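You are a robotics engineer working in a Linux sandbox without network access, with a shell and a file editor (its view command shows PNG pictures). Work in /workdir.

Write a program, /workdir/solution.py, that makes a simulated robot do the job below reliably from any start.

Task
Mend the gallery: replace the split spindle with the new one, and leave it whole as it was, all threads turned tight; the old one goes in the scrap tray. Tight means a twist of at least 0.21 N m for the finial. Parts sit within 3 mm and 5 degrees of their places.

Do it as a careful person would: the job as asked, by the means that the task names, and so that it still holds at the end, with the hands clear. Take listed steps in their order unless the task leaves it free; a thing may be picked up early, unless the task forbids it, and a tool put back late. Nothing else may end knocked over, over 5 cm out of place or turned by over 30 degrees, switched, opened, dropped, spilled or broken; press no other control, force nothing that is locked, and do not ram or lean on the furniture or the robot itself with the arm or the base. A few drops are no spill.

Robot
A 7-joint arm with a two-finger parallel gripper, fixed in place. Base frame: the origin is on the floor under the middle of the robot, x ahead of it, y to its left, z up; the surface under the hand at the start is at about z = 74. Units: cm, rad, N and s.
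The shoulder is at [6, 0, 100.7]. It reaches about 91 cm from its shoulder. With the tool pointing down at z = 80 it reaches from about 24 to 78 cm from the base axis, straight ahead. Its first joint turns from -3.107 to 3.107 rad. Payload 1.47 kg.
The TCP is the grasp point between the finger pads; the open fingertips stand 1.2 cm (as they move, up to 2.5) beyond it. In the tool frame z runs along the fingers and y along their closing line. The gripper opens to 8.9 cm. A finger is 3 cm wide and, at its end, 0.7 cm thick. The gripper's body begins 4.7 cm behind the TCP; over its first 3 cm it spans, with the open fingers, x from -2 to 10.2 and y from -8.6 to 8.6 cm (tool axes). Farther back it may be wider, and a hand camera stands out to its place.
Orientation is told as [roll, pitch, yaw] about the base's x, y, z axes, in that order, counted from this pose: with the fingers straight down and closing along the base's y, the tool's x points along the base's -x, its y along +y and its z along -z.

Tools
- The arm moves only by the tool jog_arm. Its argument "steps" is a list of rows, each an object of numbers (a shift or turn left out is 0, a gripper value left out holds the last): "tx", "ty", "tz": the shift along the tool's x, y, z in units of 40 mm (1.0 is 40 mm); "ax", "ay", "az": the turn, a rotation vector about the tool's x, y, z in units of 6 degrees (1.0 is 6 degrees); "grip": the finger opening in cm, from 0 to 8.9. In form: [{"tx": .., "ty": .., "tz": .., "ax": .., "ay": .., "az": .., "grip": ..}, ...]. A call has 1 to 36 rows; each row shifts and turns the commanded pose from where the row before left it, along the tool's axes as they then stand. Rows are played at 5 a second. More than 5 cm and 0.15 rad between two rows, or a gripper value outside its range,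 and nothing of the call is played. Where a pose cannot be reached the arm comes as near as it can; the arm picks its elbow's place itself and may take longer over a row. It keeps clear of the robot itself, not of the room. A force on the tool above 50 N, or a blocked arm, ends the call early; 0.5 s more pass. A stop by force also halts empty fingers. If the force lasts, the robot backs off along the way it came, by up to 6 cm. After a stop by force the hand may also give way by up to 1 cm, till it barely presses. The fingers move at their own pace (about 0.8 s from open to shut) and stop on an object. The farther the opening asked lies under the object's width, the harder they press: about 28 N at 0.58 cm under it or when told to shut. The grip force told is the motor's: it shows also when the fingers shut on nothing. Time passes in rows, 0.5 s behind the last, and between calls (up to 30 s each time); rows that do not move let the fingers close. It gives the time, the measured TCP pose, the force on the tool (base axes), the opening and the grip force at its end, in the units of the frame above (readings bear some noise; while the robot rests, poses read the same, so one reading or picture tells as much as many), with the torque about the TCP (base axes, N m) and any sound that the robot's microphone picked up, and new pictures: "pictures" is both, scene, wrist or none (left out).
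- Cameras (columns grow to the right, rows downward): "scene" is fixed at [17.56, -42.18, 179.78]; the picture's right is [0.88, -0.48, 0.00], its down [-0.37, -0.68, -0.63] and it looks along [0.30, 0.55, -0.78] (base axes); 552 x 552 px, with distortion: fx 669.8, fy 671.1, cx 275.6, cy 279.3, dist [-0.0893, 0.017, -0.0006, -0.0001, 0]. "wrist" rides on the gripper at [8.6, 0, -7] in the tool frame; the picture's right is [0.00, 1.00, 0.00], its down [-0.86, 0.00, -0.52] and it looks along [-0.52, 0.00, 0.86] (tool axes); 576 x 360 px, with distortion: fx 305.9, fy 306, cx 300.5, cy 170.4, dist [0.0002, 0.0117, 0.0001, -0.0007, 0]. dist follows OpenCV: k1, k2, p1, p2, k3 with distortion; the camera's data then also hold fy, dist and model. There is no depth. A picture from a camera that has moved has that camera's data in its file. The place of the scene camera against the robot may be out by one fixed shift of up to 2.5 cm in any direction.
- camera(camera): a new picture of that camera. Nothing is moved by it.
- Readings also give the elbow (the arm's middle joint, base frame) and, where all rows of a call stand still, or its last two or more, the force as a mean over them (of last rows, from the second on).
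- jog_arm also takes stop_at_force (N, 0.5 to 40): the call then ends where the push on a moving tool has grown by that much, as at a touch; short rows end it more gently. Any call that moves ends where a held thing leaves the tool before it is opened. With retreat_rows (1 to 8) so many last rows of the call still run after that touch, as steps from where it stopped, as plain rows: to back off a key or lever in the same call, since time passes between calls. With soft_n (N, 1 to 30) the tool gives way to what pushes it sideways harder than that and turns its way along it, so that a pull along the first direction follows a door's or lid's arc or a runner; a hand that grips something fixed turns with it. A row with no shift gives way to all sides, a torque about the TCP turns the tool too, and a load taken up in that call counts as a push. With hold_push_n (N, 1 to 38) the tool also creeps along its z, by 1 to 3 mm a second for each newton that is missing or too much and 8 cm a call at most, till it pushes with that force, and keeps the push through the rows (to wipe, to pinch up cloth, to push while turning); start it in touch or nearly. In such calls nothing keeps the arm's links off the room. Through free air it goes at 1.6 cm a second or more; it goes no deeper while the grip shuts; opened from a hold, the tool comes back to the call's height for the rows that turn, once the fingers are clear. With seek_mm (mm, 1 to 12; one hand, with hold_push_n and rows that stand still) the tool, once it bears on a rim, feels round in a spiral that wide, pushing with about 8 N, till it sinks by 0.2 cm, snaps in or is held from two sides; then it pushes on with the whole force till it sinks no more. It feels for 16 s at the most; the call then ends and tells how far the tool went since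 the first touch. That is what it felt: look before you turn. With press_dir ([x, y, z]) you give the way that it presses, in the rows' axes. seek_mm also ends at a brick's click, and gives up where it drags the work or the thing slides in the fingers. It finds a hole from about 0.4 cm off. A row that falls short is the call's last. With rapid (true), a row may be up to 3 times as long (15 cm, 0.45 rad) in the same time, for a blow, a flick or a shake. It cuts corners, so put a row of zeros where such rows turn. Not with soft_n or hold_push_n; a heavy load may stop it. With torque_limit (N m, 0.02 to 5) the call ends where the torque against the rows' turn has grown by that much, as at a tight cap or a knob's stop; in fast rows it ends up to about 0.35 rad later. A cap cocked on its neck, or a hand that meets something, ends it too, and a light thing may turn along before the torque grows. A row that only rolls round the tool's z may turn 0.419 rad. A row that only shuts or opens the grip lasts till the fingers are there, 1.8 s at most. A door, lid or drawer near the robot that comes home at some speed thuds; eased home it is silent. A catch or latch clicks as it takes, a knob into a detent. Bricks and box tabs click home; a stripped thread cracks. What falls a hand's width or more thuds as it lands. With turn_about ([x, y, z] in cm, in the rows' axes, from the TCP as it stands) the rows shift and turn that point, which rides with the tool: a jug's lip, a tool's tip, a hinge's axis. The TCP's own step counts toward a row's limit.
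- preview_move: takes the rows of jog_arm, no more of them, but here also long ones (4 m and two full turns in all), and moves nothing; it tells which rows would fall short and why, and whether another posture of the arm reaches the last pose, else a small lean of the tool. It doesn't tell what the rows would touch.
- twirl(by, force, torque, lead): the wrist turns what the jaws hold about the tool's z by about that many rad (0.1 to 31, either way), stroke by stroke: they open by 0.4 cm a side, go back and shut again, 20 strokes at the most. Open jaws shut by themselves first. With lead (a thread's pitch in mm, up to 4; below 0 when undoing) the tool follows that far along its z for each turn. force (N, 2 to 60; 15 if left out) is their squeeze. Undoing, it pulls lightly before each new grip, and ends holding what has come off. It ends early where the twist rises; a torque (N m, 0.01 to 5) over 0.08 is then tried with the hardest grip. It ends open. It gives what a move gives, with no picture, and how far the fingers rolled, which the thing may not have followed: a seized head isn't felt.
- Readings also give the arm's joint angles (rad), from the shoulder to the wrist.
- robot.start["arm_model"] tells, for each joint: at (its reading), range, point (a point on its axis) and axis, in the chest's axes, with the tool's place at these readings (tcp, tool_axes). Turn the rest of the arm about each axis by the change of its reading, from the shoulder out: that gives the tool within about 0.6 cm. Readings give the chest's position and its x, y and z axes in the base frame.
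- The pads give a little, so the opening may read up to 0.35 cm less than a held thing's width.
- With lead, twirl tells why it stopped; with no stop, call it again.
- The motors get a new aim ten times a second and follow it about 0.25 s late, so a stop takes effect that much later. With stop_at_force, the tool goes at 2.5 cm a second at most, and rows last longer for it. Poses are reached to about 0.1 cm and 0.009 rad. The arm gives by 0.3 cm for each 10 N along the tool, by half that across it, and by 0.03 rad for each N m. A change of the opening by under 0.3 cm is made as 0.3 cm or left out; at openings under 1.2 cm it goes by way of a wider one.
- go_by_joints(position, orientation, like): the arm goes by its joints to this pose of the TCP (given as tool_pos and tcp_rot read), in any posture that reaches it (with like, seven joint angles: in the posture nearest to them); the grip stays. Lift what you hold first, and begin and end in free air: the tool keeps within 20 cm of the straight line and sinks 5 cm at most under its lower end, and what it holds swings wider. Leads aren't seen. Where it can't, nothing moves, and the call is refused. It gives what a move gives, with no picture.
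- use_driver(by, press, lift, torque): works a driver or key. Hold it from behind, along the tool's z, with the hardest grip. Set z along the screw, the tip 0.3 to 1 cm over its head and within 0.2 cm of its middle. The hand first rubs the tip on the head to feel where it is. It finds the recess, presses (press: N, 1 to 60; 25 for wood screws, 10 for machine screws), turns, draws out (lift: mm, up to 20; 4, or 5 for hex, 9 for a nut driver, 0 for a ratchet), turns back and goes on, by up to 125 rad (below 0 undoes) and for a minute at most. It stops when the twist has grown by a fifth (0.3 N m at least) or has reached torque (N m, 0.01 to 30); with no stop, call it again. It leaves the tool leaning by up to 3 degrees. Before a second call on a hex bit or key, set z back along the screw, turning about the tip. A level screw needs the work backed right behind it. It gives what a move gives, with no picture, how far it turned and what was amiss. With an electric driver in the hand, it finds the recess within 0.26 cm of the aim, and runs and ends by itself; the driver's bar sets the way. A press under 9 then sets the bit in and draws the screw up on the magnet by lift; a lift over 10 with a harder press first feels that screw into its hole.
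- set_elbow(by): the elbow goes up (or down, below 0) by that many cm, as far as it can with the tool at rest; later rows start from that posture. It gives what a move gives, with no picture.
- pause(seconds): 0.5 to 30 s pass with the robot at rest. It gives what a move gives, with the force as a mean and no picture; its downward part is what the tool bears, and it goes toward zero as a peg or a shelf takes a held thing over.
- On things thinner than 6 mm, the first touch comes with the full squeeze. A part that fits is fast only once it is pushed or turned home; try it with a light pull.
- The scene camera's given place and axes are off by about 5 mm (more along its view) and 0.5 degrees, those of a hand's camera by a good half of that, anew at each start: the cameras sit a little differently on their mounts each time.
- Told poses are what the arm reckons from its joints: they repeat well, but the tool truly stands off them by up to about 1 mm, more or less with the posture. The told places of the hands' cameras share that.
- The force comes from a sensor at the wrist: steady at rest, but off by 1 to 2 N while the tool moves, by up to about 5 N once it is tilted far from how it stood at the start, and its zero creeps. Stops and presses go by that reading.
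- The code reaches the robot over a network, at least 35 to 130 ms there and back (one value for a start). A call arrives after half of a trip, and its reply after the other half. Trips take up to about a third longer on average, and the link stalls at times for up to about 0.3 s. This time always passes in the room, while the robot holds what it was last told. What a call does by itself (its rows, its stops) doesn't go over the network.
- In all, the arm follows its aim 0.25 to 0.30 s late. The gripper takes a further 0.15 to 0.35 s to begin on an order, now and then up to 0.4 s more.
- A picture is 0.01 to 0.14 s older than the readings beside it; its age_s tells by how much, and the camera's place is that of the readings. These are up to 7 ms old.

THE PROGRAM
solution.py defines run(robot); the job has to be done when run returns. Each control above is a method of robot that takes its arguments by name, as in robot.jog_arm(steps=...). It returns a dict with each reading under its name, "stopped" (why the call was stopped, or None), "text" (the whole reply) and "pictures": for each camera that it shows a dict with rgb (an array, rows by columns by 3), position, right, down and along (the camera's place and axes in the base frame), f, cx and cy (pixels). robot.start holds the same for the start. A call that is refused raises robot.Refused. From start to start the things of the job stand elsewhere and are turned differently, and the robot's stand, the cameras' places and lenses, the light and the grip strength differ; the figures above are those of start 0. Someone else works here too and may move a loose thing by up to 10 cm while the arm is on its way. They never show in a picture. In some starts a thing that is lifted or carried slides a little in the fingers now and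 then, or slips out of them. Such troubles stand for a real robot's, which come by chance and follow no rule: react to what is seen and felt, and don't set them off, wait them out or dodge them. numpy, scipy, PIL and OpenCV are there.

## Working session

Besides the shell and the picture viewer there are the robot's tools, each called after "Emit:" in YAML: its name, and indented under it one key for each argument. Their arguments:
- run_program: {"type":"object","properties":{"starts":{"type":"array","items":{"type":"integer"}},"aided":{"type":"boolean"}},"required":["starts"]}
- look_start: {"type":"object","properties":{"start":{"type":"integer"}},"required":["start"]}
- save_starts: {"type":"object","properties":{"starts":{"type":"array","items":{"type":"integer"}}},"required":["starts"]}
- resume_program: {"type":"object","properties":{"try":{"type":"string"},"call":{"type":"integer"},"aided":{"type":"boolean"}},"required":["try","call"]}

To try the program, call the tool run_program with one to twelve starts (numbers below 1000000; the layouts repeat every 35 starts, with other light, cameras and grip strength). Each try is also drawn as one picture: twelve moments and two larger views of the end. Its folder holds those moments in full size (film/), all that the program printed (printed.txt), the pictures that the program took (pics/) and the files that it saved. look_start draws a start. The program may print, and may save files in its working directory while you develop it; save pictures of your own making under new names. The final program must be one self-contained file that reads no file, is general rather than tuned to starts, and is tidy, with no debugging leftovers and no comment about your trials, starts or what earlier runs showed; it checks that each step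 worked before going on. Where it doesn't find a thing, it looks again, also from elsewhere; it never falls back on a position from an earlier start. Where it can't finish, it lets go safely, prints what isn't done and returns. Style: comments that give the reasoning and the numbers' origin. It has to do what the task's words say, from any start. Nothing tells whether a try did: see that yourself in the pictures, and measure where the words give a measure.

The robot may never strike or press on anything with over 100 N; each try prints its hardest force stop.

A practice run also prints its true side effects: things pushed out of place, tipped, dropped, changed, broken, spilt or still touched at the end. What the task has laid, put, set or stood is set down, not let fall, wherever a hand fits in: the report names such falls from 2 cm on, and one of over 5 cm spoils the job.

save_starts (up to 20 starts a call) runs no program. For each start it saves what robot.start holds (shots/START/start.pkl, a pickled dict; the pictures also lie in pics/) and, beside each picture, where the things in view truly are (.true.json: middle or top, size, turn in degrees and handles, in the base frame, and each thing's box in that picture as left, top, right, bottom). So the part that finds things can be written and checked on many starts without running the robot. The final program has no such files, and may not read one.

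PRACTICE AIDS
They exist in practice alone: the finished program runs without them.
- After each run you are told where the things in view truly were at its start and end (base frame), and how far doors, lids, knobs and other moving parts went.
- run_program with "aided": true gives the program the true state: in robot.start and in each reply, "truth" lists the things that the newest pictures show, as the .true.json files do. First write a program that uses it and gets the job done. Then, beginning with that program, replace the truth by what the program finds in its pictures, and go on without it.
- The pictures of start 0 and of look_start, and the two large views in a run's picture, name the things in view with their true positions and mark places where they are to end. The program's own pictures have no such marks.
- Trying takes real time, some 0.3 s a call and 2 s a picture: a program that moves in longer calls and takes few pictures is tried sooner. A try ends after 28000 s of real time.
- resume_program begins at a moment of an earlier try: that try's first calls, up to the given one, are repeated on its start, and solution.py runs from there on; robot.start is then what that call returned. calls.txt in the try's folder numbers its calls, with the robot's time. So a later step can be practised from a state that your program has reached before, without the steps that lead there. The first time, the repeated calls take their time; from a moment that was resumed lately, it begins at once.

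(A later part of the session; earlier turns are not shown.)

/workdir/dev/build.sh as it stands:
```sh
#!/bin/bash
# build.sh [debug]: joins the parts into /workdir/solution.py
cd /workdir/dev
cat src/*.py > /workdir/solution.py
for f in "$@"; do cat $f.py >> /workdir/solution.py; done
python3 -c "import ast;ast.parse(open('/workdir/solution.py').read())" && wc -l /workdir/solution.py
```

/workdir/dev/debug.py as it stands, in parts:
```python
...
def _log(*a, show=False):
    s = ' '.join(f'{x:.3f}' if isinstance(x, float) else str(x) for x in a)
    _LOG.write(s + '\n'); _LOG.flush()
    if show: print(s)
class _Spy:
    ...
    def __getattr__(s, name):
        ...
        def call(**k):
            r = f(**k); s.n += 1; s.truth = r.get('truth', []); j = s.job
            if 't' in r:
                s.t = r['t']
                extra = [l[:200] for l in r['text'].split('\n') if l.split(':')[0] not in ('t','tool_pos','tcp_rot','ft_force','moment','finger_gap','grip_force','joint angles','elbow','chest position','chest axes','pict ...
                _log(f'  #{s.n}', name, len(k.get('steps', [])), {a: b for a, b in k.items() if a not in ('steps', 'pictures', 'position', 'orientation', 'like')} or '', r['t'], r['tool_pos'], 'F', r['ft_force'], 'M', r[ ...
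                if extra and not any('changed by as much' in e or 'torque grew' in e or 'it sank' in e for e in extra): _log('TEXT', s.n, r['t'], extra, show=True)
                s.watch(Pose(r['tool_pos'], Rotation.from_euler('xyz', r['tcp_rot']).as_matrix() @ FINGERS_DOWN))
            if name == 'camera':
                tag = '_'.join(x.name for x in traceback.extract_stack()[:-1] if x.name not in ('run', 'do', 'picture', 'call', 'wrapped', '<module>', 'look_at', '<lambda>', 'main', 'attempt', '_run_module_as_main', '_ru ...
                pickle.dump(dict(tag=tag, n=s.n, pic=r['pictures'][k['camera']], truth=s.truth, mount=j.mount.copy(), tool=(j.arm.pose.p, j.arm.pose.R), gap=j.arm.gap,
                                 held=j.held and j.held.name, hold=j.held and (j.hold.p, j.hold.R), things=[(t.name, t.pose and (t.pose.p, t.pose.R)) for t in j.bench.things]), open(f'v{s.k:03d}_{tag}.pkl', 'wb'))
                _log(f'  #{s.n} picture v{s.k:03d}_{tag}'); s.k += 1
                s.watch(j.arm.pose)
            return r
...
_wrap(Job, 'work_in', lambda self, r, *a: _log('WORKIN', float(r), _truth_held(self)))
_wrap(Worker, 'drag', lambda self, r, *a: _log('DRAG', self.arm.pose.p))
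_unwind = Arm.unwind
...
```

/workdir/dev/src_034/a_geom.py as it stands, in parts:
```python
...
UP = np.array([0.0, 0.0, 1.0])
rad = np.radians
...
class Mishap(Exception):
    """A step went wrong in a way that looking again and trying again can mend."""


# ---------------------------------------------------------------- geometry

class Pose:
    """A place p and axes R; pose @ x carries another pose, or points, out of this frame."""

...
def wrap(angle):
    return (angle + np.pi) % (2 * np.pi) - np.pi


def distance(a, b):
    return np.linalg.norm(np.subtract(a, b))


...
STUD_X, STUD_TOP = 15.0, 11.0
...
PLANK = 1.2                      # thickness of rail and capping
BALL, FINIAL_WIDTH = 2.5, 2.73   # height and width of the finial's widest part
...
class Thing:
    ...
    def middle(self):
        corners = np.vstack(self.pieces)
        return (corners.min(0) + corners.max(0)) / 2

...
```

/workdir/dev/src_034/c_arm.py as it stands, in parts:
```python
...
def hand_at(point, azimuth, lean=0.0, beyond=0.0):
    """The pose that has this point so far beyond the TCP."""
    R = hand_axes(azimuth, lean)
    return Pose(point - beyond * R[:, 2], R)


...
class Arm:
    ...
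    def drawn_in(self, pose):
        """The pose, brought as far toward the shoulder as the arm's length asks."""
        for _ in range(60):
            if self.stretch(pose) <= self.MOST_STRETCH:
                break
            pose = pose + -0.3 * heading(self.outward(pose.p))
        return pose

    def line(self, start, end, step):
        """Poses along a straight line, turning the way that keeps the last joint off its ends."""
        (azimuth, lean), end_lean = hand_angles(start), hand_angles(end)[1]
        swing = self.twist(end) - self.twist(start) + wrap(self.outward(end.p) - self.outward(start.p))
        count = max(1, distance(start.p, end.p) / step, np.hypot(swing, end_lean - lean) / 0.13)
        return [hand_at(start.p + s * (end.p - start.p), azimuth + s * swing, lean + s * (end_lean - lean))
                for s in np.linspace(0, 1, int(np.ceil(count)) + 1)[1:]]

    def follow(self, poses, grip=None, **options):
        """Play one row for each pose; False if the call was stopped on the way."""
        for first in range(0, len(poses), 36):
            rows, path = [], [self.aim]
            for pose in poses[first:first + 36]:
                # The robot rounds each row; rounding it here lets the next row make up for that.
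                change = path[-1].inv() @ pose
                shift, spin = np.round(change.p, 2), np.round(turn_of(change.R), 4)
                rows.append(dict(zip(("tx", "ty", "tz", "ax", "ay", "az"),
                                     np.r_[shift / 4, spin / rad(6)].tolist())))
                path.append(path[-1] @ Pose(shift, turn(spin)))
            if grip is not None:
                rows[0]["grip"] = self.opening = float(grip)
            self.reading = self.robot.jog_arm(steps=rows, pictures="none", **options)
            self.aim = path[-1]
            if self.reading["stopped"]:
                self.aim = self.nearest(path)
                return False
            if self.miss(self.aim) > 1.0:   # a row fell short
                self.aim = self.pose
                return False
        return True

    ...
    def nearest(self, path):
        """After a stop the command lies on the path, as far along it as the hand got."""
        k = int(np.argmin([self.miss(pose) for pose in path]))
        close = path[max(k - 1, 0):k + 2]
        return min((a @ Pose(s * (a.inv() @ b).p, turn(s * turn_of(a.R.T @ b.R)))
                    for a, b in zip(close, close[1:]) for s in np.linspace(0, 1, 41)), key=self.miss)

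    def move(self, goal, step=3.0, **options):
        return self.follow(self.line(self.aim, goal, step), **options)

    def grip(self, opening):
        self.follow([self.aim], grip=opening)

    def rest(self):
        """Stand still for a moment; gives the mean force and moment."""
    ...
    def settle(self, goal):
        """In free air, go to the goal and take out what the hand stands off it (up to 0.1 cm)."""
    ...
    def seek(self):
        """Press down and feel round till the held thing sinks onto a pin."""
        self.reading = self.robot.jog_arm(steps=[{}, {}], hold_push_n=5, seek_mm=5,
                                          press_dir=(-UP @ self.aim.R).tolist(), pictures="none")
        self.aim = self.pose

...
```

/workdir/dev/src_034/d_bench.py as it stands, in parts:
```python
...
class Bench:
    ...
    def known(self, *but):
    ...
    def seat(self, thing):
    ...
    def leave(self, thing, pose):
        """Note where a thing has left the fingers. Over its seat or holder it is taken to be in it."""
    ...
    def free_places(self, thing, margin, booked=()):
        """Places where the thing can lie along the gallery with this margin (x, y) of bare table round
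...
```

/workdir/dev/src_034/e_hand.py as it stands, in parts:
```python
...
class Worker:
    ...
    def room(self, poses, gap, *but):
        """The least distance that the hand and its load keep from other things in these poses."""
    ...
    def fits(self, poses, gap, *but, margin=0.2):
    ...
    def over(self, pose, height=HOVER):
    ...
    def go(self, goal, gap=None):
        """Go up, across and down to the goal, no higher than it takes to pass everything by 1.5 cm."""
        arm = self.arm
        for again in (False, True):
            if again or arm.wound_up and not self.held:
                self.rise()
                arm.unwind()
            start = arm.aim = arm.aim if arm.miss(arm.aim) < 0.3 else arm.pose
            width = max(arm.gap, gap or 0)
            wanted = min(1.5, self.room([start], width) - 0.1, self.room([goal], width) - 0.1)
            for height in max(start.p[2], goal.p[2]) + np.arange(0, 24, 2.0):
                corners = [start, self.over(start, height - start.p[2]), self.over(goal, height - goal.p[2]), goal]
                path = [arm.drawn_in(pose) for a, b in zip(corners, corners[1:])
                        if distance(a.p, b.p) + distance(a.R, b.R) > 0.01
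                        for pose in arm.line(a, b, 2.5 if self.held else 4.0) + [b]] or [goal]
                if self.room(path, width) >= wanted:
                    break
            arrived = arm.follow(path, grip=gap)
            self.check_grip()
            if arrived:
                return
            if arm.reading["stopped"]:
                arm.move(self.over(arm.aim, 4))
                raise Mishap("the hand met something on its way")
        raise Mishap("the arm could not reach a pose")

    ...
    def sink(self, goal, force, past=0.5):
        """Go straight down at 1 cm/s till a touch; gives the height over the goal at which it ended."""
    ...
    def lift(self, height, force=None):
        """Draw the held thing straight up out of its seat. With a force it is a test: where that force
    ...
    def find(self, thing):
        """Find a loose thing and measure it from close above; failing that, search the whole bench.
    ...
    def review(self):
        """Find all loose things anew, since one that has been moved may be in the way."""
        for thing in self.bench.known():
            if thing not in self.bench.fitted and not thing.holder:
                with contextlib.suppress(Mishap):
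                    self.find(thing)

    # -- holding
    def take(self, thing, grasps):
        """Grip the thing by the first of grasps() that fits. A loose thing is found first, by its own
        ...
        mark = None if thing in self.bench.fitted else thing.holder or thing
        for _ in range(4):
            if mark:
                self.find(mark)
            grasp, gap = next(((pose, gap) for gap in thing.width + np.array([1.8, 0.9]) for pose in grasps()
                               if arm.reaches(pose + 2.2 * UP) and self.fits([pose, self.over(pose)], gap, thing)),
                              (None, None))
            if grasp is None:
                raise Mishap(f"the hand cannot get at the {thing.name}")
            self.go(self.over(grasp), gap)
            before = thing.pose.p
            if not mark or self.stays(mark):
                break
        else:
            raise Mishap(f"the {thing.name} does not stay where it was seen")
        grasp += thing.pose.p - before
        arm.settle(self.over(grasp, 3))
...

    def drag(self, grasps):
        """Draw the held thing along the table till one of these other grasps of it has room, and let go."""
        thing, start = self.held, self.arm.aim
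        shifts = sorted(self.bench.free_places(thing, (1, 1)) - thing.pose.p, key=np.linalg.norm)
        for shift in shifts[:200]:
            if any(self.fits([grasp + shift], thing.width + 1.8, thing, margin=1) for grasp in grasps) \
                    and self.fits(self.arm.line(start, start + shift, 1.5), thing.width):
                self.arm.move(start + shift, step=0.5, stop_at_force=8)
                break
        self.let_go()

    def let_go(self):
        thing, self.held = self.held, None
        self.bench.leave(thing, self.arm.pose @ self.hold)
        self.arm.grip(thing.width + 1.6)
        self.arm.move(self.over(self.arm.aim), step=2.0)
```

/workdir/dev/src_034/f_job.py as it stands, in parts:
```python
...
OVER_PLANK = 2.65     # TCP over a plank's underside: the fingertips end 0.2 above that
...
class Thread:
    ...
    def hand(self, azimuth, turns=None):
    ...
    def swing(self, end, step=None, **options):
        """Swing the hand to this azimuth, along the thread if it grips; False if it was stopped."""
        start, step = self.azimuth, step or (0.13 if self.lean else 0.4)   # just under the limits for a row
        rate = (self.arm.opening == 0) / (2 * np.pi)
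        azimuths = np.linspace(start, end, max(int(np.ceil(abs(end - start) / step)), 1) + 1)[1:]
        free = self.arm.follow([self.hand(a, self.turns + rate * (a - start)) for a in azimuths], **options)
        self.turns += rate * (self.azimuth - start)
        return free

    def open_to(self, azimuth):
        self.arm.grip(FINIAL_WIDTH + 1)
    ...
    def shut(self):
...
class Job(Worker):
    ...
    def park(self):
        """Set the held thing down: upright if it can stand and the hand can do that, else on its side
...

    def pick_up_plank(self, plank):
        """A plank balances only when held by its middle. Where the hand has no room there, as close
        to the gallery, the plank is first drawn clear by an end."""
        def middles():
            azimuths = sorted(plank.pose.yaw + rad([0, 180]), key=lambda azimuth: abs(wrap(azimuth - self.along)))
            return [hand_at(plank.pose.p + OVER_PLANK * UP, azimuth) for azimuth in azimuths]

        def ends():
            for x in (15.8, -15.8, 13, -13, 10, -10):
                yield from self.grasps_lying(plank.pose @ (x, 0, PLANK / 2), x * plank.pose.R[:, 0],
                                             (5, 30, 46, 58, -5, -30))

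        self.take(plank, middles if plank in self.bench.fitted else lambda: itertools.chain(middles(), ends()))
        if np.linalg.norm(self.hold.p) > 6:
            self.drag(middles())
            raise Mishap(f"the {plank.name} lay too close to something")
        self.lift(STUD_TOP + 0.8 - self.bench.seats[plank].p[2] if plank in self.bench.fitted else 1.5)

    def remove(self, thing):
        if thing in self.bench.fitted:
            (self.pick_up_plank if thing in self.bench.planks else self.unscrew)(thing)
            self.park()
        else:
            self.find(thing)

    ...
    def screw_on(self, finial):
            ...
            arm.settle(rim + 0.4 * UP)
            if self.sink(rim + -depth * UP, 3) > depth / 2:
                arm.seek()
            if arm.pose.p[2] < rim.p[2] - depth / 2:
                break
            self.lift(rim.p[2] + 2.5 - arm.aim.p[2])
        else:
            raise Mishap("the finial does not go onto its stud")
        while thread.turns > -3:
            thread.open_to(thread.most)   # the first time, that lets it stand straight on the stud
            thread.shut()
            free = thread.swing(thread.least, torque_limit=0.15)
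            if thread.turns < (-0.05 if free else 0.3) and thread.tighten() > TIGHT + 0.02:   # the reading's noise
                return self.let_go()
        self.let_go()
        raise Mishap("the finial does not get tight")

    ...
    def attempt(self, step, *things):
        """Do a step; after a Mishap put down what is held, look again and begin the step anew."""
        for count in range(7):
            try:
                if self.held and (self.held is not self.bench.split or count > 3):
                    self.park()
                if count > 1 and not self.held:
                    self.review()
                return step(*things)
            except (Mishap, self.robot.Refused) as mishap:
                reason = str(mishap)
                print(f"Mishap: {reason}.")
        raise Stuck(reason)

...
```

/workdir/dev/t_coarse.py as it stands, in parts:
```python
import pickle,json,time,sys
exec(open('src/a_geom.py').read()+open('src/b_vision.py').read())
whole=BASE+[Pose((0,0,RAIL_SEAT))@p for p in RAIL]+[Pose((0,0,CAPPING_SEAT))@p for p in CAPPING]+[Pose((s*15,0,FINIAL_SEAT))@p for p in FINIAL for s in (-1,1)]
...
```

Emit:
resume_program:
  try: "037_start53"
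  call: 219
  aided: true

```text
start 53: the program ran to its end; ended at 440 s after 2 calls; force stops 1, the hardest at 50 N; side effects: none; picture: runs/041_start53/film.png
truly, at the start (base frame, cm): spindle middle [58.0, 41.0, 78.5], turned -90.0 degrees; spindle middle [58.0, 36.0, 78.5], turned -90.0 degrees; spindle middle [58.0, 31.0, 78.5], turned -90.0 degrees; spindle middle [66.8, 53.2, 78.7], turned -68.0 degrees; spindle middle [58.0, 21.0, 78.5], turned -90.0 degrees; top rail middle [58.0, 31.0, 82.0], turned -90.0 degrees; capping middle [58.0, 31.0, 83.2], turned -90.0 degrees; finial middle [58.0, 46.0, 85.7], turned -90.0 degrees; finial middle [58.0, 16.0, 85.7], turned -90.0 degrees; split spindle middle [58.0, 26.0, 78.5], turned -90.0 degrees; scrap tray top [62.0, 1.0, 74.4], turned -90.0 degrees
truly, at the end (base frame, cm): spindle middle [58.0, 41.0, 78.5], turned -91.0 degrees; spindle middle [58.0, 36.0, 78.5], turned -91.0 degrees; spindle middle [58.0, 31.0, 78.5], turned -90.0 degrees; spindle middle [58.0, 26.0, 78.5], turned -110.0 degrees; top rail middle [57.9, 31.1, 82.0], turned -90.0 degrees; capping middle [40.1, 25.0, 74.6], turned -90.0 degrees; finial middle [42.0, 48.0, 75.9], turned -87.0 degrees; split spindle middle [60.5, 0.9, 75.3], turned -90.0 degrees; scrap tray top [62.1, 1.0, 74.4], turned -90.0 degrees; spindle block middle [66.8, 53.2, 75.2], turned -63.0 degrees; scrap tray middle [62.1, 1.0, 75.7], turned -90.0 degrees; leaflet middle [93.6, 37.7, 87.3], turned -101.0 degrees
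['t: 438.3', 'tool_pos: [58.02, 30.97, 84.02]', 'tcp_rot: [0.005, 0.002, -1.578]', 'ft_force: [-0.7, -0.4, 0.4]', 'moment: [0.05, -0.05, 0.04]', 'finger_gap: 3.0', 'grip_force: 28.0', "stopped in row 18: the force on the tool changed by as much as was asked; the commanded pose now lies on the row's line, as far along as the tool got"]
[('top rail', [58.0, 31.1, 82.0], -90.0, 0)]
['t: 439.0', 'tool_pos: [57.84, 31.03, 83.94]', 'tcp_rot: [-0.007, 0.004, -1.571]', 'ft_force: [-0.7, -0.3, -0.3]', 'mean force: [-3.25, -1.24, 5.62]', 'moment: [0.04, -0.1, 0.01]', 'finger_gap: 4.12', 'grip_force: 0.1', 'stops so far: 1, the hardest at 50 N', 'stopped in row 1: the force on the tool passed its limit at 50 N (the readings are from after the stop); the commanded pose is now the measured one']
[('top rail', [57.9, 31.1, 82.0], -90.0, 0)]
['t: 440.1', 'tool_pos: [57.92, 31.04, 84.06]', 'tcp_rot: [-0.005, 0.003, -1.571]', 'ft_force: [-0.5, -0.3, 0.0]', 'mean force: [-0.39, -0.32, 0.06]', 'moment: [0.04, -0.08, 0.01]', 'finger_gap: 3.17', 'grip_force: 0.0', 'stops so far: 1, the hardest at 50 N']
[('top rail', [57.9, 31.1, 82.0], -90.0, 0)]
```

```bash
cd /workdir/dev; cat > exp3.py <<'EOF'
def run(robot):
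    def show(s):
        print(s['t'], s['tool_pos'], s['tcp_rot'], s['ft_force'], s.get('mean force'), s['moment'], s['finger_gap'], s['grip_force'], s['stopped'], [(t['centre'], t['yaw'], t['tilt']) for t in s.get('truth', []) if t['name'] in ('top rail',)])
    show(robot.jog_arm(steps=[{}] * 10, pictures='both'))
    for g in (3.0, 3.3, 3.6, 4.0, 4.6):
        show(robot.jog_arm(steps=[{'grip': g}], pictures='none'))
    show(robot.jog_arm(steps=[{}, {}], pictures='both'))
EOF
./build.sh exp_head exp3; ls /workdir/runs/041_start53/pics
```

```text
1389 /workdir/solution.py
259_scene.json
259_scene.png
259_wrist.json
259_wrist.png
```

Emit:
resume_program:
  try: "037_start53"
  call: 219
  aided: true

```text
start 53: the program ran to its end; ended at 447 s after 7 calls; force stops 1, the hardest at 50 N; side effects: none; picture: runs/042_start53/film.png
truly, at the start (base frame, cm): spindle middle [58.0, 41.0, 78.5], turned -90.0 degrees; spindle middle [58.0, 36.0, 78.5], turned -90.0 degrees; spindle middle [58.0, 31.0, 78.5], turned -90.0 degrees; spindle middle [66.8, 53.2, 78.7], turned -68.0 degrees; spindle middle [58.0, 21.0, 78.5], turned -90.0 degrees; top rail middle [58.0, 31.0, 82.0], turned -90.0 degrees; capping middle [58.0, 31.0, 83.2], turned -90.0 degrees; finial middle [58.0, 46.0, 85.7], turned -90.0 degrees; finial middle [58.0, 16.0, 85.7], turned -90.0 degrees; split spindle middle [58.0, 26.0, 78.5], turned -90.0 degrees; scrap tray top [62.0, 1.0, 74.4], turned -90.0 degrees
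truly, at the end (base frame, cm): spindle middle [58.0, 41.0, 78.5], turned -91.0 degrees; spindle middle [58.0, 36.0, 78.5], turned -91.0 degrees; spindle middle [58.0, 31.0, 78.5], turned -90.0 degrees; spindle middle [58.0, 26.0, 78.5], turned -110.0 degrees; top rail middle [57.9, 31.1, 82.0], turned -90.0 degrees; capping middle [40.1, 25.0, 74.6], turned -90.0 degrees; finial middle [42.0, 48.0, 75.9], turned -87.0 degrees; split spindle middle [60.5, 0.9, 75.3], turned -90.0 degrees; scrap tray top [62.1, 1.0, 74.4], turned -90.0 degrees; spindle block middle [66.8, 53.2, 75.2], turned -63.0 degrees; scrap tray middle [62.1, 1.0, 75.7], turned -90.0 degrees; leaflet middle [93.6, 37.7, 87.3], turned -101.0 degrees
439.0 [57.94, 31.03, 84.09] [-0.002, 0.007, -1.571] [1.0, -0.6, 0.5] [-3.25, -1.24, 5.62] [0.23, -0.09, 0.07] 3.0 28.2 stopped in row 1: the force on the tool passed its limit at 50 N (the readings are from after the stop); the commanded pose is now the measured one [([57.9, 31.1, 82.0], -90.0, 1)]
440.6 [57.93, 31.03, 84.04] [0.0, 0.002, -1.57] [1.1, -0.4, 0.0] [0.33, -0.4, 0.08] [0.06, -0.12, -0.01] 3.0 0.8 None [([57.9, 31.1, 82.0], -90.0, 0)]
442.0 [57.93, 31.03, 84.04] [0.0, 0.002, -1.57] [-0.4, -0.5, -0.1] [-0.05, -0.44, -0.03] [0.06, -0.08, 0.01] 3.27 0.1 None [([57.9, 31.1, 82.0], -90.0, 0)]
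443.4 [57.93, 31.03, 84.04] [0.0, 0.002, -1.57] [-0.4, -0.4, 0.0] [-0.47, -0.38, -0.05] [0.05, -0.07, 0.01] 3.6 0.0 None [([57.9, 31.1, 82.0], -90.0, 0)]
444.7 [57.93, 31.03, 84.04] [0.0, 0.002, -1.57] [-0.4, -0.4, 0.0] [-0.5, -0.4, -0.06] [0.06, -0.08, 0.01] 3.99 0.0 None [([57.9, 31.1, 82.0], -90.0, 0)]
446.0 [57.93, 31.03, 84.04] [0.0, 0.002, -1.57] [-0.5, -0.3, -0.1] [-0.48, -0.4, -0.08] [0.04, -0.08, 0.01] 4.59 0.1 None [([57.9, 31.1, 82.0], -90.0, 0)]
447.0 [57.93, 31.03, 84.04] [0.0, 0.002, -1.57] [-0.5, -0.5, -0.1] [-0.47, -0.39, -0.1] [0.07, -0.09, 0.01] 4.59 0.0 None [([57.9, 31.1, 82.0], -90.0, 0)]
```

```bash
cd /workdir/dev; python3 - <<'EOF'
import re
def sub(path, old, new):
    s = open(path).read(); assert s.count(old) == 1, (path, old, s.count(old)); open(path, 'w').write(s.replace(old, new))

sub('src/c_arm.py', '''                self.aim = self.nearest(path)
                return False''', '''                self.aim = self.nearest(path) if options else self.pose
                return False''')
sub('src/c_arm.py', '''        """After a stop the command lies on the path, as far along it as the hand got."""''',
    '''        """After a stop that was asked for, the command lies on the path, as far along as the hand got."""''')
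sub('src/c_arm.py', '''    def grip(self, opening):
        self.follow([self.aim], grip=opening)
''', '''    def grip(self, opening):
        if not self.follow([self.aim], grip=opening):   # a stop halts the fingers too
            self.follow([self.aim], grip=opening)
''')
sub('src/c_arm.py', '''        """Press down and feel round till the held thing sinks onto a pin."""''',
    '''        """Press down and feel round till the held thing sinks onto a pin. The command may be left
        on the spiral, up to 0.7 cm from the hand, so the next fine move has to settle."""''')

sub('src/e_hand.py', '''                path = [arm.drawn_in(pose) for a, b in zip(corners, corners[1:])
                        if distance(a.p, b.p) + distance(a.R, b.R) > 0.01
                        for pose in arm.line(a, b, 2.5 if self.held else 4.0) + [b]] or [goal]
                if self.room(path, width) >= wanted:
                    break
            arrived = arm.follow(path, grip=gap)
''', '''                up, level, down = ([arm.drawn_in(pose) for pose in arm.line(a, b, 2.5 if self.held else 4.0) + [b]
                                    if distance(a.p, b.p) + distance(a.R, b.R) > 0.01]
                                   for a, b in zip(corners, corners[1:]))
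                if self.room([corners[1]] + level, width) >= 1.5 and self.room([start] + up + down, width) >= at_ends:
                    break
            arrived = arm.follow(up + level + down or [goal], grip=gap)
''')
sub('src/e_hand.py', '''            wanted = min(1.5, self.room''', '''            at_ends = min(1.5, self.room''')
sub('src/e_hand.py', '''        """Find all loose things anew, since one that has been moved may be in the way."""
        for thing in self.bench.known():
            if thing not in self.bench.fitted and not thing.holder:
                with contextlib.suppress(Mishap):
                    self.find(thing)
''', '''        """Find all loose things anew, since one that has been moved may be in the way. One that is
        not on the table may have fallen into its seat; the next grip there will tell."""
        bench = self.bench
        for thing in bench.known():
            if thing not in bench.fitted and not thing.holder:
                try:
                    self.find(thing)
                except Mishap:
                    if thing in bench.seats:
                        bench.leave(thing, bench.seat(thing))
''')

sub('src/f_job.py', '''        azimuths = np.linspace(start, end, max(int(np.ceil(abs(end - start) / step)), 1) + 1)[1:]
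        free = self.arm.follow([self.hand(a, self.turns + rate * (a - start)) for a in azimuths], **options)
''', '''        azimuths = np.linspace(start, end, max(int(np.ceil(abs(end - start) / step)), 1) + 1)
        poses = [self.hand(a, self.turns + rate * (a - start)) for a in azimuths]
        # Only a pure roll may be that long, so a hand that is off the thread first gets a row back to it.
        on_thread = distance(self.arm.aim.p, poses[0].p) < 0.03 and distance(self.arm.aim.R, poses[0].R) < 0.001
        free = self.arm.follow(poses[1:] if on_thread else poses, **options)
''')
sub('src/f_job.py', '''        while thread.turns > -3:
            thread.open_to(thread.most)   # the first time, that lets it stand straight on the stud
            thread.shut()
''', '''        self.bench.leave(finial, thread.seat)
        arm.grip(FINIAL_WIDTH + 1.8)   # that lets it stand straight on the stud
        arm.settle(thread.hand(thread.most))
        while thread.turns > -3:
            thread.open_to(thread.most)
            thread.shut()
''')
sub('src/f_job.py', '''                if self.held and (self.held is not self.bench.split or count > 3):
                    self.park()
''', '''                if self.held in self.bench.fitted:
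                    self.let_go()
                if self.held and (self.held is not self.bench.split or count > 3):
                    self.park()
''')
EOF
grep -l "^DRAG" /workdir/runs/0[23]*/log.txt; grep -c "" /workdir/runs/034_start61/calls.txt
```

```text
/workdir/runs/029_start5001/log.txt
/workdir/runs/031_start1005/log.txt
/workdir/runs/031_start32/log.txt
/workdir/runs/032_start49/log.txt
479
```

```bash
cd /workdir/dev; cp -r src src_043; python3 - <<'EOF'
def sub(path, old, new):
    s = open(path).read(); assert s.count(old) == 1, (path, old, s.count(old)); open(path, 'w').write(s.replace(old, new))
s = open('src/e_hand.py').read()
a, b = s.index('    def drag(self, grasps):'), s.index('    def let_go(self):')
s = s[:a] + '''    def drag(self, plank, grasps):
        """Press the spread fingertips on a plank and draw it along the table till one of these grasps of
        it has room. The pads hold it better than the table does, and slip if it should catch."""
        arm, bench, lay = self.arm, self.bench, plank.pose
        spread, tips = 6.0, 2.1   # the fingers' opening, and how far their tips then stand beyond the TCP
        presses = (hand_at(lay @ (0, aside, PLANK), lay.yaw + side * np.pi / 2, beyond=tips)
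                   for aside in (0, 0.8, -0.8) for side in (1, -1))
        presses = [press for press in presses if self.fits([press, self.over(press)], spread, plank)]
        outline = lay @ np.array(list(itertools.product(np.linspace(-17, 17, 18), (-1.2, 1.2), [PLANK])))
        for shift in sorted(bench.free_places(plank, (1, 1)) - lay.p, key=np.linalg.norm)[:200]:
            steps = np.linspace(0, shift, 8)[1:]
            press = next((press for press in presses if self.fits([press + step for step in steps], spread, plank)), None)
            if press and bench.room(np.vstack([outline + step for step in steps]), plank) > 0.1 \\
                    and any(self.fits([grasp + shift], plank.width + 1.8, plank, margin=1) for grasp in grasps):
                break
        else:
            raise Mishap(f"the {plank.name} is hemmed in")
        self.go(self.over(press), spread)
        self.sink(press, 2)
        arm.move(arm.aim + shift, step=0.3, hold_push_n=5)
        arm.aim = arm.pose
        arm.move(self.over(arm.aim))
        plank.pose = lay + shift

''' + s[b:]
open('src/e_hand.py', 'w').write(s)
s = open('src/f_job.py').read()
a, b = s.index('    def pick_up_plank(self, plank):'), s.index('    def remove(self, thing):')
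s = s[:a] + '''    def pick_up_plank(self, plank):
        """A plank balances only when held by its middle. Where the fingers have no room there, as close
        to the gallery, the plank is first drawn clear."""
        def grasps():
            azimuths = sorted(plank.pose.yaw + rad([0, 180]), key=lambda azimuth: abs(wrap(azimuth - self.along)))
            return [hand_at(plank.pose.p + OVER_PLANK * UP, azimuth) for azimuth in azimuths]

        try:
            self.take(plank, grasps)
        except NoRoom:
            if plank in self.bench.fitted:
                raise
            self.drag(plank, grasps())
            self.take(plank, grasps)
        self.lift(STUD_TOP + 0.8 - self.bench.seats[plank].p[2] if plank in self.bench.fitted else 1.5)

''' + s[b:]
open('src/f_job.py', 'w').write(s)
sub('src/e_hand.py', 'raise Mishap(f"the hand cannot get at the {thing.name}")', 'raise NoRoom(f"the hand cannot get at the {thing.name}")')
sub('src/a_geom.py', '''can mend."""

''', '''can mend."""


class NoRoom(Mishap):
    """No grasp of a thing is clear of its neighbours."""

''')
sub('debug.py', "if extra and not any(", "extra = [e for e in extra if 'stops so far' not in e]\n                if extra and not any(")
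sub('debug.py', "_log('DRAG', self.arm.pose.p))", "_log('DRAG', self.arm.pose.p, a[0].pose.p))")
EOF
./build.sh debug; for r in 029_start5001 031_start1005 031_start32 032_start49; do echo $r; grep "^DRAG\|^MISHAP\|^DROP" /workdir/runs/$r/log.txt | cut -c1-140; done
```

```text
1536 /workdir/solution.py
029_start5001
DROP top rail [49.81 23.94 90.12]
MISHAP 214 416.300 the top rail has slipped out of the fingers [49.81 23.94 90.12]
DRAG [43.6   8.98 82.39]
MISHAP 233 444.700 the top rail lay too close to something [43.6   8.98 82.39]
MISHAP 288 532.900 the fingers met something over the capping [34.89 19.84 82.21]
031_start1005
MISHAP 233 500.400 the scrap tray is not to be seen on the table [44.57 70.76 99.21]
MISHAP 263 540.400 the scrap tray is not to be seen on the table [44.59 70.76 99.3 ]
MISHAP 293 584.600 the split spindle is not to be seen on the table [44.54 70.74 99.31]
MISHAP 338 644.600 the scrap tray is not to be seen on the table [44.54 70.73 99.35]
MISHAP 370 688.500 the scrap tray is not to be seen on the table [44.51 70.76 99.23]
MISHAP 400 730.700 the split spindle is not to be seen on the table [44.5  70.72 99.31]
MISHAP 445 788.600 the scrap tray is not to be seen on the table [44.5 70.7 99.2]
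MISHAP 477 832.100 the scrap tray is not to be seen on the table [44.57 70.72 99.26]
MISHAP 507 873.900 the split spindle is not to be seen on the table [44.48 70.77 99.26]
MISHAP 554 937.200 the scrap tray is not to be seen on the table [44.54 70.77 99.26]
MISHAP 584 975.800 the scrap tray is not to be seen on the table [44.53 70.76 99.32]
MISHAP 614 1018.600 the split spindle is not to be seen on the table [44.51 70.76 99.3 ]
MISHAP 661 1084.300 the scrap tray is not to be seen on the table [44.55 70.73 99.21]
MISHAP 691 1122.800 the scrap tray is not to be seen on the table [44.56 70.76 99.22]
MISHAP 721 1165.600 the split spindle is not to be seen on the table [44.53 70.73 99.23]
MISHAP 768 1230.800 the scrap tray is not to be seen on the table [44.53 70.74 99.23]
MISHAP 798 1269.000 the scrap tray is not to be seen on the table [44.56 70.77 99.2 ]
MISHAP 839 1334.500 the fingers met something over the top rail [47.87 28.79 82.12]
MISHAP 845 1342.800 the hand cannot get at the top rail [47.33 24.18 90.11]
MISHAP 875 1384.900 the split spindle is not to be seen on the table [44.56 70.72 99.3 ]
MISHAP 922 1450.600 the scrap tray is not to be seen on the table [44.56 70.73 99.27]
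DRAG [48.98  9.04 82.24]
MISHAP 941 1481.000 the top rail lay too close to something [48.98  9.04 82.24]
MISHAP 971 1522.500 the split spindle is not to be seen on the table [44.64 70.79 99.36]
MISHAP 1018 1588.600 the scrap tray is not to be seen on the table [44.6  70.75 99.2 ]
031_start32
MISHAP 197 392.500 the scrap tray is not to be seen on the table [ 38.35  62.78 101.51]
MISHAP 227 432.300 the scrap tray is not to be seen on the table [ 38.33  62.8  101.46]
MISHAP 257 476.100 the split spindle is not to be seen on the table [ 38.21  62.81 101.44]
MISHAP 302 536.100 the scrap tray is not to be seen on the table [ 38.18  62.79 101.38]
MISHAP 334 581.300 the scrap tray is not to be seen on the table [ 38.3   62.8  101.52]
MISHAP 364 624.500 the split spindle is not to be seen on the table [ 38.32  62.78 101.54]
MISHAP 409 683.900 the scrap tray is not to be seen on the table [ 38.21  62.75 101.46]
MISHAP 441 728.500 the scrap tray is not to be seen on the table [ 38.28  62.79 101.51]
MISHAP 471 771.500 the split spindle is not to be seen on the table [ 38.29  62.76 101.5 ]
MISHAP 522 839.600 the scrap tray is not to be seen on the table [ 38.23  62.8  101.45]
MISHAP 554 883.700 the scrap tray is not to be seen on the table [ 38.32  62.8  101.47]
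MISHAP 584 926.500 the split spindle is not to be seen on the table [ 38.26  62.83 101.51]
MISHAP 629 986.200 the scrap tray is not to be seen on the table [ 38.2   62.78 101.45]
MISHAP 661 1032.700 the scrap tray is not to be seen on the table [ 38.37  62.81 101.5 ]
MISHAP 691 1075.900 the split spindle is not to be seen on the table [ 38.28  62.8  101.47]
MISHAP 736 1135.800 the scrap tray is not to be seen on the table [ 38.25  62.87 101.43]
MISHAP 768 1181.800 the scrap tray is not to be seen on the table [ 38.25  62.77 101.57]
MISHAP 835 1298.400 the fingers met something over the capping [29.75 14.95 82.1 ]
DRAG [25.92 34.69 82.29]
MISHAP 855 1328.200 the capping lay too close to something [25.92 34.69 82.29]
MISHAP 888 1379.700 the split spindle is not to be seen on the table [ 38.34  62.78 101.51]
032_start49
MISHAP 250 530.000 the top rail has slipped out of the fingers [47.03 30.05 86.78]
DRAG [48.91 15.28 82.38]
MISHAP 270 556.000 the top rail lay too close to something [48.91 15.28 82.38]
```

Emit:
run_program:
  starts: [110009,49,1005,32,61,53,105001,104024,108014,62]
  aided: true

```text
start 110009: the program ran to its end; ended at 788 s after 427 calls; force stops 0; side effects: none; picture: runs/043_start110009/film.png
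truly, at the start (base frame, cm): spindle middle [53.0, 36.0, 78.5], turned -90.0 degrees; spindle middle [53.0, 31.0, 78.5], turned -90.0 degrees; spindle middle [53.0, 26.0, 78.5], turned -90.0 degrees; spindle middle [46.8, 54.2, 78.7], turned -55.0 degrees; spindle middle [53.0, 16.0, 78.5], turned -90.0 degrees; top rail middle [53.0, 26.0, 82.0], turned -90.0 degrees; capping middle [53.0, 26.0, 83.2], turned -90.0 degrees; finial middle [53.0, 41.0, 85.7], turned -90.0 degrees; finial middle [53.0, 11.0, 85.7], turned -90.0 degrees; split spindle middle [53.0, 21.0, 78.5], turned -90.0 degrees; scrap tray top [57.0, -4.0, 74.4], turned -90.0 degrees; scrap tray middle [57.0, -4.0, 75.7], turned -90.0 degrees
truly, at the end (base frame, cm): spindle middle [53.0, 36.0, 78.5], turned -90.0 degrees; spindle middle [53.0, 31.0, 78.5], turned -90.0 degrees; spindle middle [53.0, 26.0, 78.5], turned -90.0 degrees; spindle middle [53.0, 21.0, 78.5], turned -107.0 degrees; spindle middle [53.0, 16.0, 78.5], turned -90.0 degrees; top rail middle [53.0, 26.0, 82.0], turned -90.0 degrees; capping middle [53.0, 25.9, 83.2], turned -90.0 degrees; finial middle [53.0, 41.0, 85.7], turned 51.0 degrees; finial middle [53.0, 11.0, 85.7], turned 50.0 degrees; split spindle middle [55.5, -4.1, 75.3], turned -90.0 degrees; scrap tray top [57.0, -4.0, 74.4], turned -90.0 degrees; spindle block middle [46.8, 54.2, 75.2], turned -50.0 degrees; scrap tray middle [57.0, -4.0, 75.7], turned -90.0 degrees
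TEXT 140 290.700 ['heard: thud']
DROP top rail [46.97 22.39 90.42]
Mishap: the top rail has slipped out of the fingers.

start 49: the program ran to its end; ended at 1022 s after 516 calls; force stops 0; side effects: none; picture: runs/043_start49/film.png
truly, at the start (base frame, cm): spindle middle [58.0, 46.0, 78.5], turned -90.0 degrees; spindle middle [58.0, 41.0, 78.5], turned -90.0 degrees; spindle middle [58.0, 36.0, 78.5], turned -90.0 degrees; spindle middle [50.3, 56.2, 78.7], turned -68.0 degrees; spindle middle [58.0, 26.0, 78.5], turned -90.0 degrees; top rail middle [58.0, 36.0, 82.0], turned -90.0 degrees; capping middle [58.0, 36.0, 83.2], turned -90.0 degrees; finial middle [58.0, 51.0, 85.7], turned -90.0 degrees; finial middle [58.0, 21.0, 85.7], turned -90.0 degrees; split spindle middle [58.0, 31.0, 78.5], turned -90.0 degrees; scrap tray top [62.0, 6.0, 74.4], turned -90.0 degrees; scrap tray middle [62.0, 6.0, 75.7], turned -90.0 degrees
truly, at the end (base frame, cm): spindle middle [58.0, 46.0, 78.5], turned -90.0 degrees; spindle middle [58.0, 41.0, 78.5], turned -90.0 degrees; spindle middle [58.0, 36.0, 78.5], turned -90.0 degrees; spindle middle [58.0, 31.0, 78.5], turned -121.0 degrees; spindle middle [58.0, 26.0, 78.5], turned -90.0 degrees; top rail middle [58.0, 36.1, 82.0], turned -90.0 degrees; capping middle [58.1, 36.0, 83.2], turned -90.0 degrees; finial middle [58.0, 51.0, 85.7], turned 14.0 degrees; finial middle [58.0, 21.0, 85.7], turned 24.0 degrees; split spindle middle [60.5, 6.0, 75.3], turned -90.0 degrees; scrap tray top [62.1, 6.0, 74.4], turned -90.0 degrees; spindle block middle [50.3, 56.3, 75.2], turned -63.0 degrees; scrap tray middle [62.1, 6.0, 75.7], turned -90.0 degrees

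start 1005: the program ran to its end; ended at 1081 s after 522 calls; force stops 0; side effects: none; picture: runs/043_start1005/film.png
truly, at the start (base frame, cm): spindle middle [58.0, 46.0, 78.5], turned -90.0 degrees; spindle middle [58.0, 41.0, 78.5], turned -90.0 degrees; spindle middle [58.0, 36.0, 78.5], turned -90.0 degrees; spindle middle [43.9, 51.6, 78.7], turned -61.0 degrees; spindle middle [58.0, 26.0, 78.5], turned -90.0 degrees; top rail middle [58.0, 36.0, 82.0], turned -90.0 degrees; capping middle [58.0, 36.0, 83.2], turned -90.0 degrees; finial middle [58.0, 51.0, 85.7], turned -90.0 degrees; finial middle [58.0, 21.0, 85.7], turned -90.0 degrees; split spindle middle [58.0, 31.0, 78.5], turned -90.0 degrees; scrap tray top [62.0, 6.0, 74.4], turned -90.0 degrees; spindle block middle [43.9, 51.6, 75.2], turned -56.0 degrees
truly, at the end (base frame, cm): spindle middle [58.0, 46.0, 78.5], turned -90.0 degrees; spindle middle [58.0, 41.0, 78.5], turned -90.0 degrees; spindle middle [58.0, 36.0, 78.5], turned -90.0 degrees; spindle middle [58.0, 31.0, 78.5], turned -115.0 degrees; spindle middle [58.0, 26.0, 78.5], turned -90.0 degrees; top rail middle [58.0, 35.9, 82.0], turned -90.0 degrees; capping middle [58.0, 35.9, 83.2], turned -90.0 degrees; finial middle [58.0, 51.0, 85.7], turned 30.0 degrees; finial middle [58.0, 21.0, 85.7], turned 48.0 degrees; split spindle middle [60.7, 5.9, 75.3], turned -90.0 degrees; scrap tray top [62.0, 6.0, 74.4], turned -90.0 degrees; spindle block middle [43.9, 51.6, 75.2], turned -56.0 degrees; scrap tray middle [62.0, 6.0, 75.7], turned -90.0 degrees
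Mishap: the fingers met something over the top rail.
TEXT 332 701.200 ['the tool went since the first touch: [-0.01, 0.0, -0.05]']

start 32: the program ran to its end; ended at 879 s after 499 calls; force stops 0; side effects: none; picture: runs/043_start32/film.png
truly, at the start (base frame, cm): spindle middle [48.0, 31.0, 78.5], turned -90.0 degrees; spindle middle [48.0, 26.0, 78.5], turned -90.0 degrees; spindle middle [48.0, 21.0, 78.5], turned -90.0 degrees; spindle middle [40.8, 46.2, 78.7], turned -130.0 degrees; spindle middle [48.0, 11.0, 78.5], turned -90.0 degrees; top rail middle [48.0, 21.0, 82.0], turned -90.0 degrees; capping middle [48.0, 21.0, 83.2], turned -90.0 degrees; finial middle [48.0, 36.0, 85.7], turned -90.0 degrees; finial middle [48.0, 6.0, 85.7], turned -90.0 degrees; split spindle middle [48.0, 16.0, 78.5], turned -90.0 degrees; scrap tray top [52.0, -9.0, 74.4], turned -90.0 degrees; spindle block middle [40.8, 46.2, 75.2], turned -125.0 degrees
truly, at the end (base frame, cm): spindle middle [48.0, 31.0, 78.5], turned -90.0 degrees; spindle middle [48.0, 26.0, 78.5], turned -90.0 degrees; spindle middle [48.0, 21.0, 78.5], turned -90.0 degrees; spindle middle [48.0, 16.0, 78.5], turned 177.0 degrees; spindle middle [48.0, 11.0, 78.5], turned -90.0 degrees; top rail middle [48.0, 21.0, 82.0], turned -90.0 degrees; capping middle [47.9, 21.0, 83.2], turned -90.0 degrees; finial middle [48.0, 36.0, 85.7], turned 40.0 degrees; finial middle [48.0, 6.0, 85.7], turned 54.0 degrees; split spindle middle [50.4, -9.0, 75.3], turned -90.0 degrees; scrap tray top [52.1, -9.0, 74.4], turned -90.0 degrees; spindle block middle [40.8, 46.3, 75.2], turned -125.0 degrees; scrap tray middle [52.1, -9.0, 75.7], turned -90.0 degrees; leaflet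 middle [76.2, 30.2, 87.3], turned -104.0 degrees

start 61: the program ran to its end; ended at 833 s after 438 calls; force stops 0; side effects: none; picture: runs/043_start61/film.png
truly, at the start (base frame, cm): spindle middle [48.0, 46.0, 78.5], turned -90.0 degrees; spindle middle [48.0, 41.0, 78.5], turned -90.0 degrees; spindle middle [48.0, 36.0, 78.5], turned -90.0 degrees; spindle middle [36.2, 52.1, 78.7], turned -68.0 degrees; spindle middle [48.0, 26.0, 78.5], turned -90.0 degrees; top rail middle [48.0, 36.0, 82.0], turned -90.0 degrees; capping middle [48.0, 36.0, 83.2], turned -90.0 degrees; finial middle [48.0, 51.0, 85.7], turned -90.0 degrees; finial middle [48.0, 21.0, 85.7], turned -90.0 degrees; split spindle middle [48.0, 31.0, 78.5], turned -90.0 degrees; scrap tray top [52.0, 6.0, 74.4], turned -90.0 degrees; spindle block middle [36.2, 52.1, 75.2], turned -63.0 degrees; scrap tray middle [52.0, 6.0, 75.7], turned -90.0 degrees
truly, at the end (base frame, cm): spindle middle [48.0, 46.0, 78.5], turned -90.0 degrees; spindle middle [48.0, 41.0, 78.5], turned -90.0 degrees; spindle middle [48.0, 36.0, 78.5], turned -90.0 degrees; spindle middle [48.0, 31.0, 78.5], turned -128.0 degrees; spindle middle [48.0, 26.0, 78.5], turned -90.0 degrees; top rail middle [48.1, 36.0, 82.0], turned -90.0 degrees; capping middle [48.1, 36.0, 83.2], turned -90.0 degrees; finial middle [48.0, 51.0, 85.7], turned 27.0 degrees; finial middle [48.0, 21.0, 85.7], turned 30.0 degrees; split spindle middle [50.5, 5.9, 75.3], turned -90.0 degrees; scrap tray top [52.1, 6.0, 74.4], turned -90.0 degrees; spindle block middle [36.2, 52.1, 75.2], turned -63.0 degrees; scrap tray middle [52.1, 6.0, 75.7], turned -90.0 degrees

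start 53: the program ran to its end; ended at 794 s after 430 calls; force stops 0; side effects: none; picture: runs/043_start53/film.png
truly, at the start (base frame, cm): spindle middle [58.0, 41.0, 78.5], turned -90.0 degrees; spindle middle [58.0, 36.0, 78.5], turned -90.0 degrees; spindle middle [58.0, 31.0, 78.5], turned -90.0 degrees; spindle middle [66.8, 53.2, 78.7], turned -68.0 degrees; spindle middle [58.0, 21.0, 78.5], turned -90.0 degrees; top rail middle [58.0, 31.0, 82.0], turned -90.0 degrees; capping middle [58.0, 31.0, 83.2], turned -90.0 degrees; finial middle [58.0, 46.0, 85.7], turned -90.0 degrees; finial middle [58.0, 16.0, 85.7], turned -90.0 degrees; split spindle middle [58.0, 26.0, 78.5], turned -90.0 degrees; scrap tray top [62.0, 1.0, 74.4], turned -90.0 degrees
truly, at the end (base frame, cm): spindle middle [58.0, 41.0, 78.5], turned -90.0 degrees; spindle middle [58.0, 36.0, 78.5], turned -90.0 degrees; spindle middle [58.0, 31.0, 78.5], turned -90.0 degrees; spindle middle [58.0, 26.0, 78.5], turned -110.0 degrees; spindle middle [58.0, 21.0, 78.5], turned -90.0 degrees; capping middle [58.1, 31.0, 83.2], turned -90.0 degrees; finial middle [58.0, 46.0, 85.7], turned 14.0 degrees; finial middle [58.0, 16.0, 85.7], turned 22.0 degrees; split spindle middle [62.7, 0.9, 75.3], turned -90.0 degrees; scrap tray top [62.5, 0.8, 74.4], turned -89.0 degrees; spindle block middle [66.8, 53.2, 75.2], turned -63.0 degrees; scrap tray middle [62.5, 0.8, 75.7], turned -89.0 degrees
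MOVED 162 336.700 scrap tray [62.0, 1.0, 75.7] [62.5, 1.0, 75.7] -90.000

start 105001: the program ran to its end; ended at 849 s after 468 calls; force stops 0; side effects: none; picture: runs/043_start105001/film.png
truly, at the start (base frame, cm): spindle middle [53.0, 46.0, 78.5], turned -90.0 degrees; spindle middle [53.0, 41.0, 78.5], turned -90.0 degrees; spindle middle [53.0, 36.0, 78.5], turned -90.0 degrees; spindle middle [60.7, 53.7, 78.7], turned -83.0 degrees; spindle middle [53.0, 26.0, 78.5], turned -90.0 degrees; top rail middle [53.0, 36.0, 82.0], turned -90.0 degrees; capping middle [53.0, 36.0, 83.2], turned -90.0 degrees; finial middle [53.0, 51.0, 85.7], turned -90.0 degrees; finial middle [53.0, 21.0, 85.7], turned -90.0 degrees; split spindle middle [53.0, 31.0, 78.5], turned -90.0 degrees; scrap tray top [57.0, 6.0, 74.4], turned -90.0 degrees; scrap tray middle [57.0, 6.0, 75.7], turned -90.0 degrees
truly, at the end (base frame, cm): spindle middle [53.0, 46.0, 78.5], turned -90.0 degrees; spindle middle [53.0, 41.0, 78.5], turned -90.0 degrees; spindle middle [53.0, 36.0, 78.5], turned -90.0 degrees; spindle middle [53.0, 31.0, 78.5], turned -128.0 degrees; spindle middle [53.0, 26.0, 78.5], turned -90.0 degrees; top rail middle [53.1, 36.0, 82.0], turned -90.0 degrees; capping middle [53.1, 36.0, 83.2], turned -90.0 degrees; finial middle [53.0, 51.0, 85.7], turned 24.0 degrees; finial middle [53.0, 21.0, 85.7], turned 27.0 degrees; split spindle middle [55.2, 6.0, 75.3], turned -90.0 degrees; scrap tray top [57.0, 6.0, 74.4], turned -90.0 degrees; spindle block middle [60.7, 53.7, 75.2], turned -78.0 degrees; scrap tray middle [57.0, 6.0, 75.7], turned -90.0 degrees
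TEXT 135 288.700 ['stopped in row 6: the held thing left the tool; the commanded pose is now the measured one']
Mishap: the top rail has slipped out of the fingers.
TEXT 222 429.400 ['heard: thud']
DROP top rail [49.58 33.53 90.1 ]
Mishap: the top rail has slipped out of the fingers.

start 104024: the program ran to its end; ended at 960 s after 557 calls; force stops 0; side effects: none; picture: runs/043_start104024/film.png
truly, at the start (base frame, cm): spindle middle [53.0, 36.0, 78.5], turned -90.0 degrees; spindle middle [53.0, 31.0, 78.5], turned -90.0 degrees; spindle middle [53.0, 26.0, 78.5], turned -90.0 degrees; spindle middle [46.8, 54.2, 78.7], turned -55.0 degrees; spindle middle [53.0, 16.0, 78.5], turned -90.0 degrees; top rail middle [53.0, 26.0, 82.0], turned -90.0 degrees; capping middle [53.0, 26.0, 83.2], turned -90.0 degrees; finial middle [53.0, 41.0, 85.7], turned -90.0 degrees; finial middle [53.0, 11.0, 85.7], turned -90.0 degrees; split spindle middle [53.0, 21.0, 78.5], turned -90.0 degrees; scrap tray top [57.0, -4.0, 74.4], turned -90.0 degrees; spindle block middle [46.8, 54.2, 75.2], turned -50.0 degrees
truly, at the end (base frame, cm): 
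TEXT 123 261.600 ['heard: thud']
DROP capping [48.41 24.61 90.44]
Mishap: the capping has slipped out of the fingers.
TEXT 213 417.600 ['stopped in row 4: the held thing left the tool; the commanded pose is now the measured one']
Mishap: the top rail has slipped out of the fingers.
Mishap: the top rail is not to be seen on the table.
Mishap: the fingers did not close on the top rail.
Mishap: the fingers did not close on the top rail.
TEXT 385 681.100 ['out of reach, approached as far as the arm can: row 3 (row 3: joint 1 at its end (1 is at the shoulder); short by 1.7 cm and 0.0 rad)']
Mishap: the fingers did not close on the top rail.
Mishap: the fingers did not close on the top rail.
Mishap: the fingers did not close on the top rail.
Not done, as the fingers did not close on the top rail: put on the top rail; put on the capping; screw on the first finial; screw on the second finial; see the gallery whole.

start 108014: the program ran to its end; ended at 816 s after 444 calls; force stops 0; side effects: none; picture: runs/043_start108014/film.png
truly, at the start (base frame, cm): spindle middle [53.0, 36.0, 78.5], turned -90.0 degrees; spindle middle [53.0, 31.0, 78.5], turned -90.0 degrees; spindle middle [53.0, 26.0, 78.5], turned -90.0 degrees; spindle middle [46.8, 54.2, 78.7], turned -55.0 degrees; spindle middle [53.0, 16.0, 78.5], turned -90.0 degrees; top rail middle [53.0, 26.0, 82.0], turned -90.0 degrees; capping middle [53.0, 26.0, 83.2], turned -90.0 degrees; finial middle [53.0, 41.0, 85.7], turned -90.0 degrees; finial middle [53.0, 11.0, 85.7], turned -90.0 degrees; split spindle middle [53.0, 21.0, 78.5], turned -90.0 degrees; scrap tray top [57.0, -4.0, 74.4], turned -90.0 degrees; spindle block middle [46.8, 54.2, 75.2], turned -50.0 degrees
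truly, at the end (base frame, cm): spindle middle [53.0, 36.0, 78.5], turned -90.0 degrees; spindle middle [53.0, 31.0, 78.5], turned -90.0 degrees; spindle middle [53.0, 26.0, 78.5], turned -90.0 degrees; spindle middle [53.0, 21.0, 78.5], turned -108.0 degrees; spindle middle [53.0, 16.0, 78.5], turned -90.0 degrees; top rail middle [52.9, 25.9, 82.0], turned -90.0 degrees; capping middle [53.0, 26.1, 83.2], turned -90.0 degrees; finial middle [53.0, 41.0, 85.7], turned -8.0 degrees; finial middle [53.0, 11.0, 85.7], turned 29.0 degrees; split spindle middle [55.5, -4.1, 75.3], turned -90.0 degrees; scrap tray top [57.0, -4.0, 74.4], turned -90.0 degrees; spindle block middle [46.8, 54.2, 75.2], turned -50.0 degrees; scrap tray middle [57.0, -4.0, 75.7], turned -90.0 degrees; leaflet middle [83.7, 29.2, 87.3], turned -97.0 degrees
DROP capping [49.1  24.41 90.21]
Mishap: the capping has slipped out of the fingers.

start 62: the program ran to its end; ended at 1045 s after 518 calls; force stops 0; side effects: none; picture: runs/043_start62/film.png
truly, at the start (base frame, cm): spindle middle [58.0, 46.0, 78.5], turned -90.0 degrees; spindle middle [58.0, 41.0, 78.5], turned -90.0 degrees; spindle middle [58.0, 36.0, 78.5], turned -90.0 degrees; spindle middle [50.4, 61.1, 78.7], turned -98.0 degrees; spindle middle [58.0, 26.0, 78.5], turned -90.0 degrees; top rail middle [58.0, 36.0, 82.0], turned -90.0 degrees; capping middle [58.0, 36.0, 83.2], turned -90.0 degrees; finial middle [58.0, 51.0, 85.7], turned -90.0 degrees; finial middle [58.0, 21.0, 85.7], turned -90.0 degrees; split spindle middle [58.0, 31.0, 78.5], turned -90.0 degrees; scrap tray top [62.0, 6.0, 74.4], turned -90.0 degrees
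truly, at the end (base frame, cm): spindle middle [58.0, 46.0, 78.5], turned -90.0 degrees; spindle middle [58.0, 41.0, 78.5], turned -90.0 degrees; spindle middle [58.0, 36.0, 78.5], turned -90.0 degrees; spindle middle [58.0, 31.0, 78.5], turned -153.0 degrees; spindle middle [58.0, 26.0, 78.5], turned -90.0 degrees; top rail middle [58.0, 36.0, 82.0], turned -90.0 degrees; capping middle [58.1, 36.0, 83.2], turned -90.0 degrees; finial middle [58.0, 51.0, 85.7], turned 36.0 degrees; finial middle [58.0, 21.0, 85.7], turned 45.0 degrees; split spindle middle [60.6, 6.0, 75.3], turned -90.0 degrees; scrap tray top [62.0, 6.0, 74.4], turned -90.0 degrees; spindle block middle [50.3, 61.1, 75.2], turned -93.0 degrees; scrap tray middle [62.0, 6.0, 75.7], turned -90.0 degrees; leaflet middle [86.2, 38.7, 87.3], turned -74.0 degrees
TEXT 410 813.900 ['the tool went since the first touch: [0.0, -0.01, -0.08]']
```

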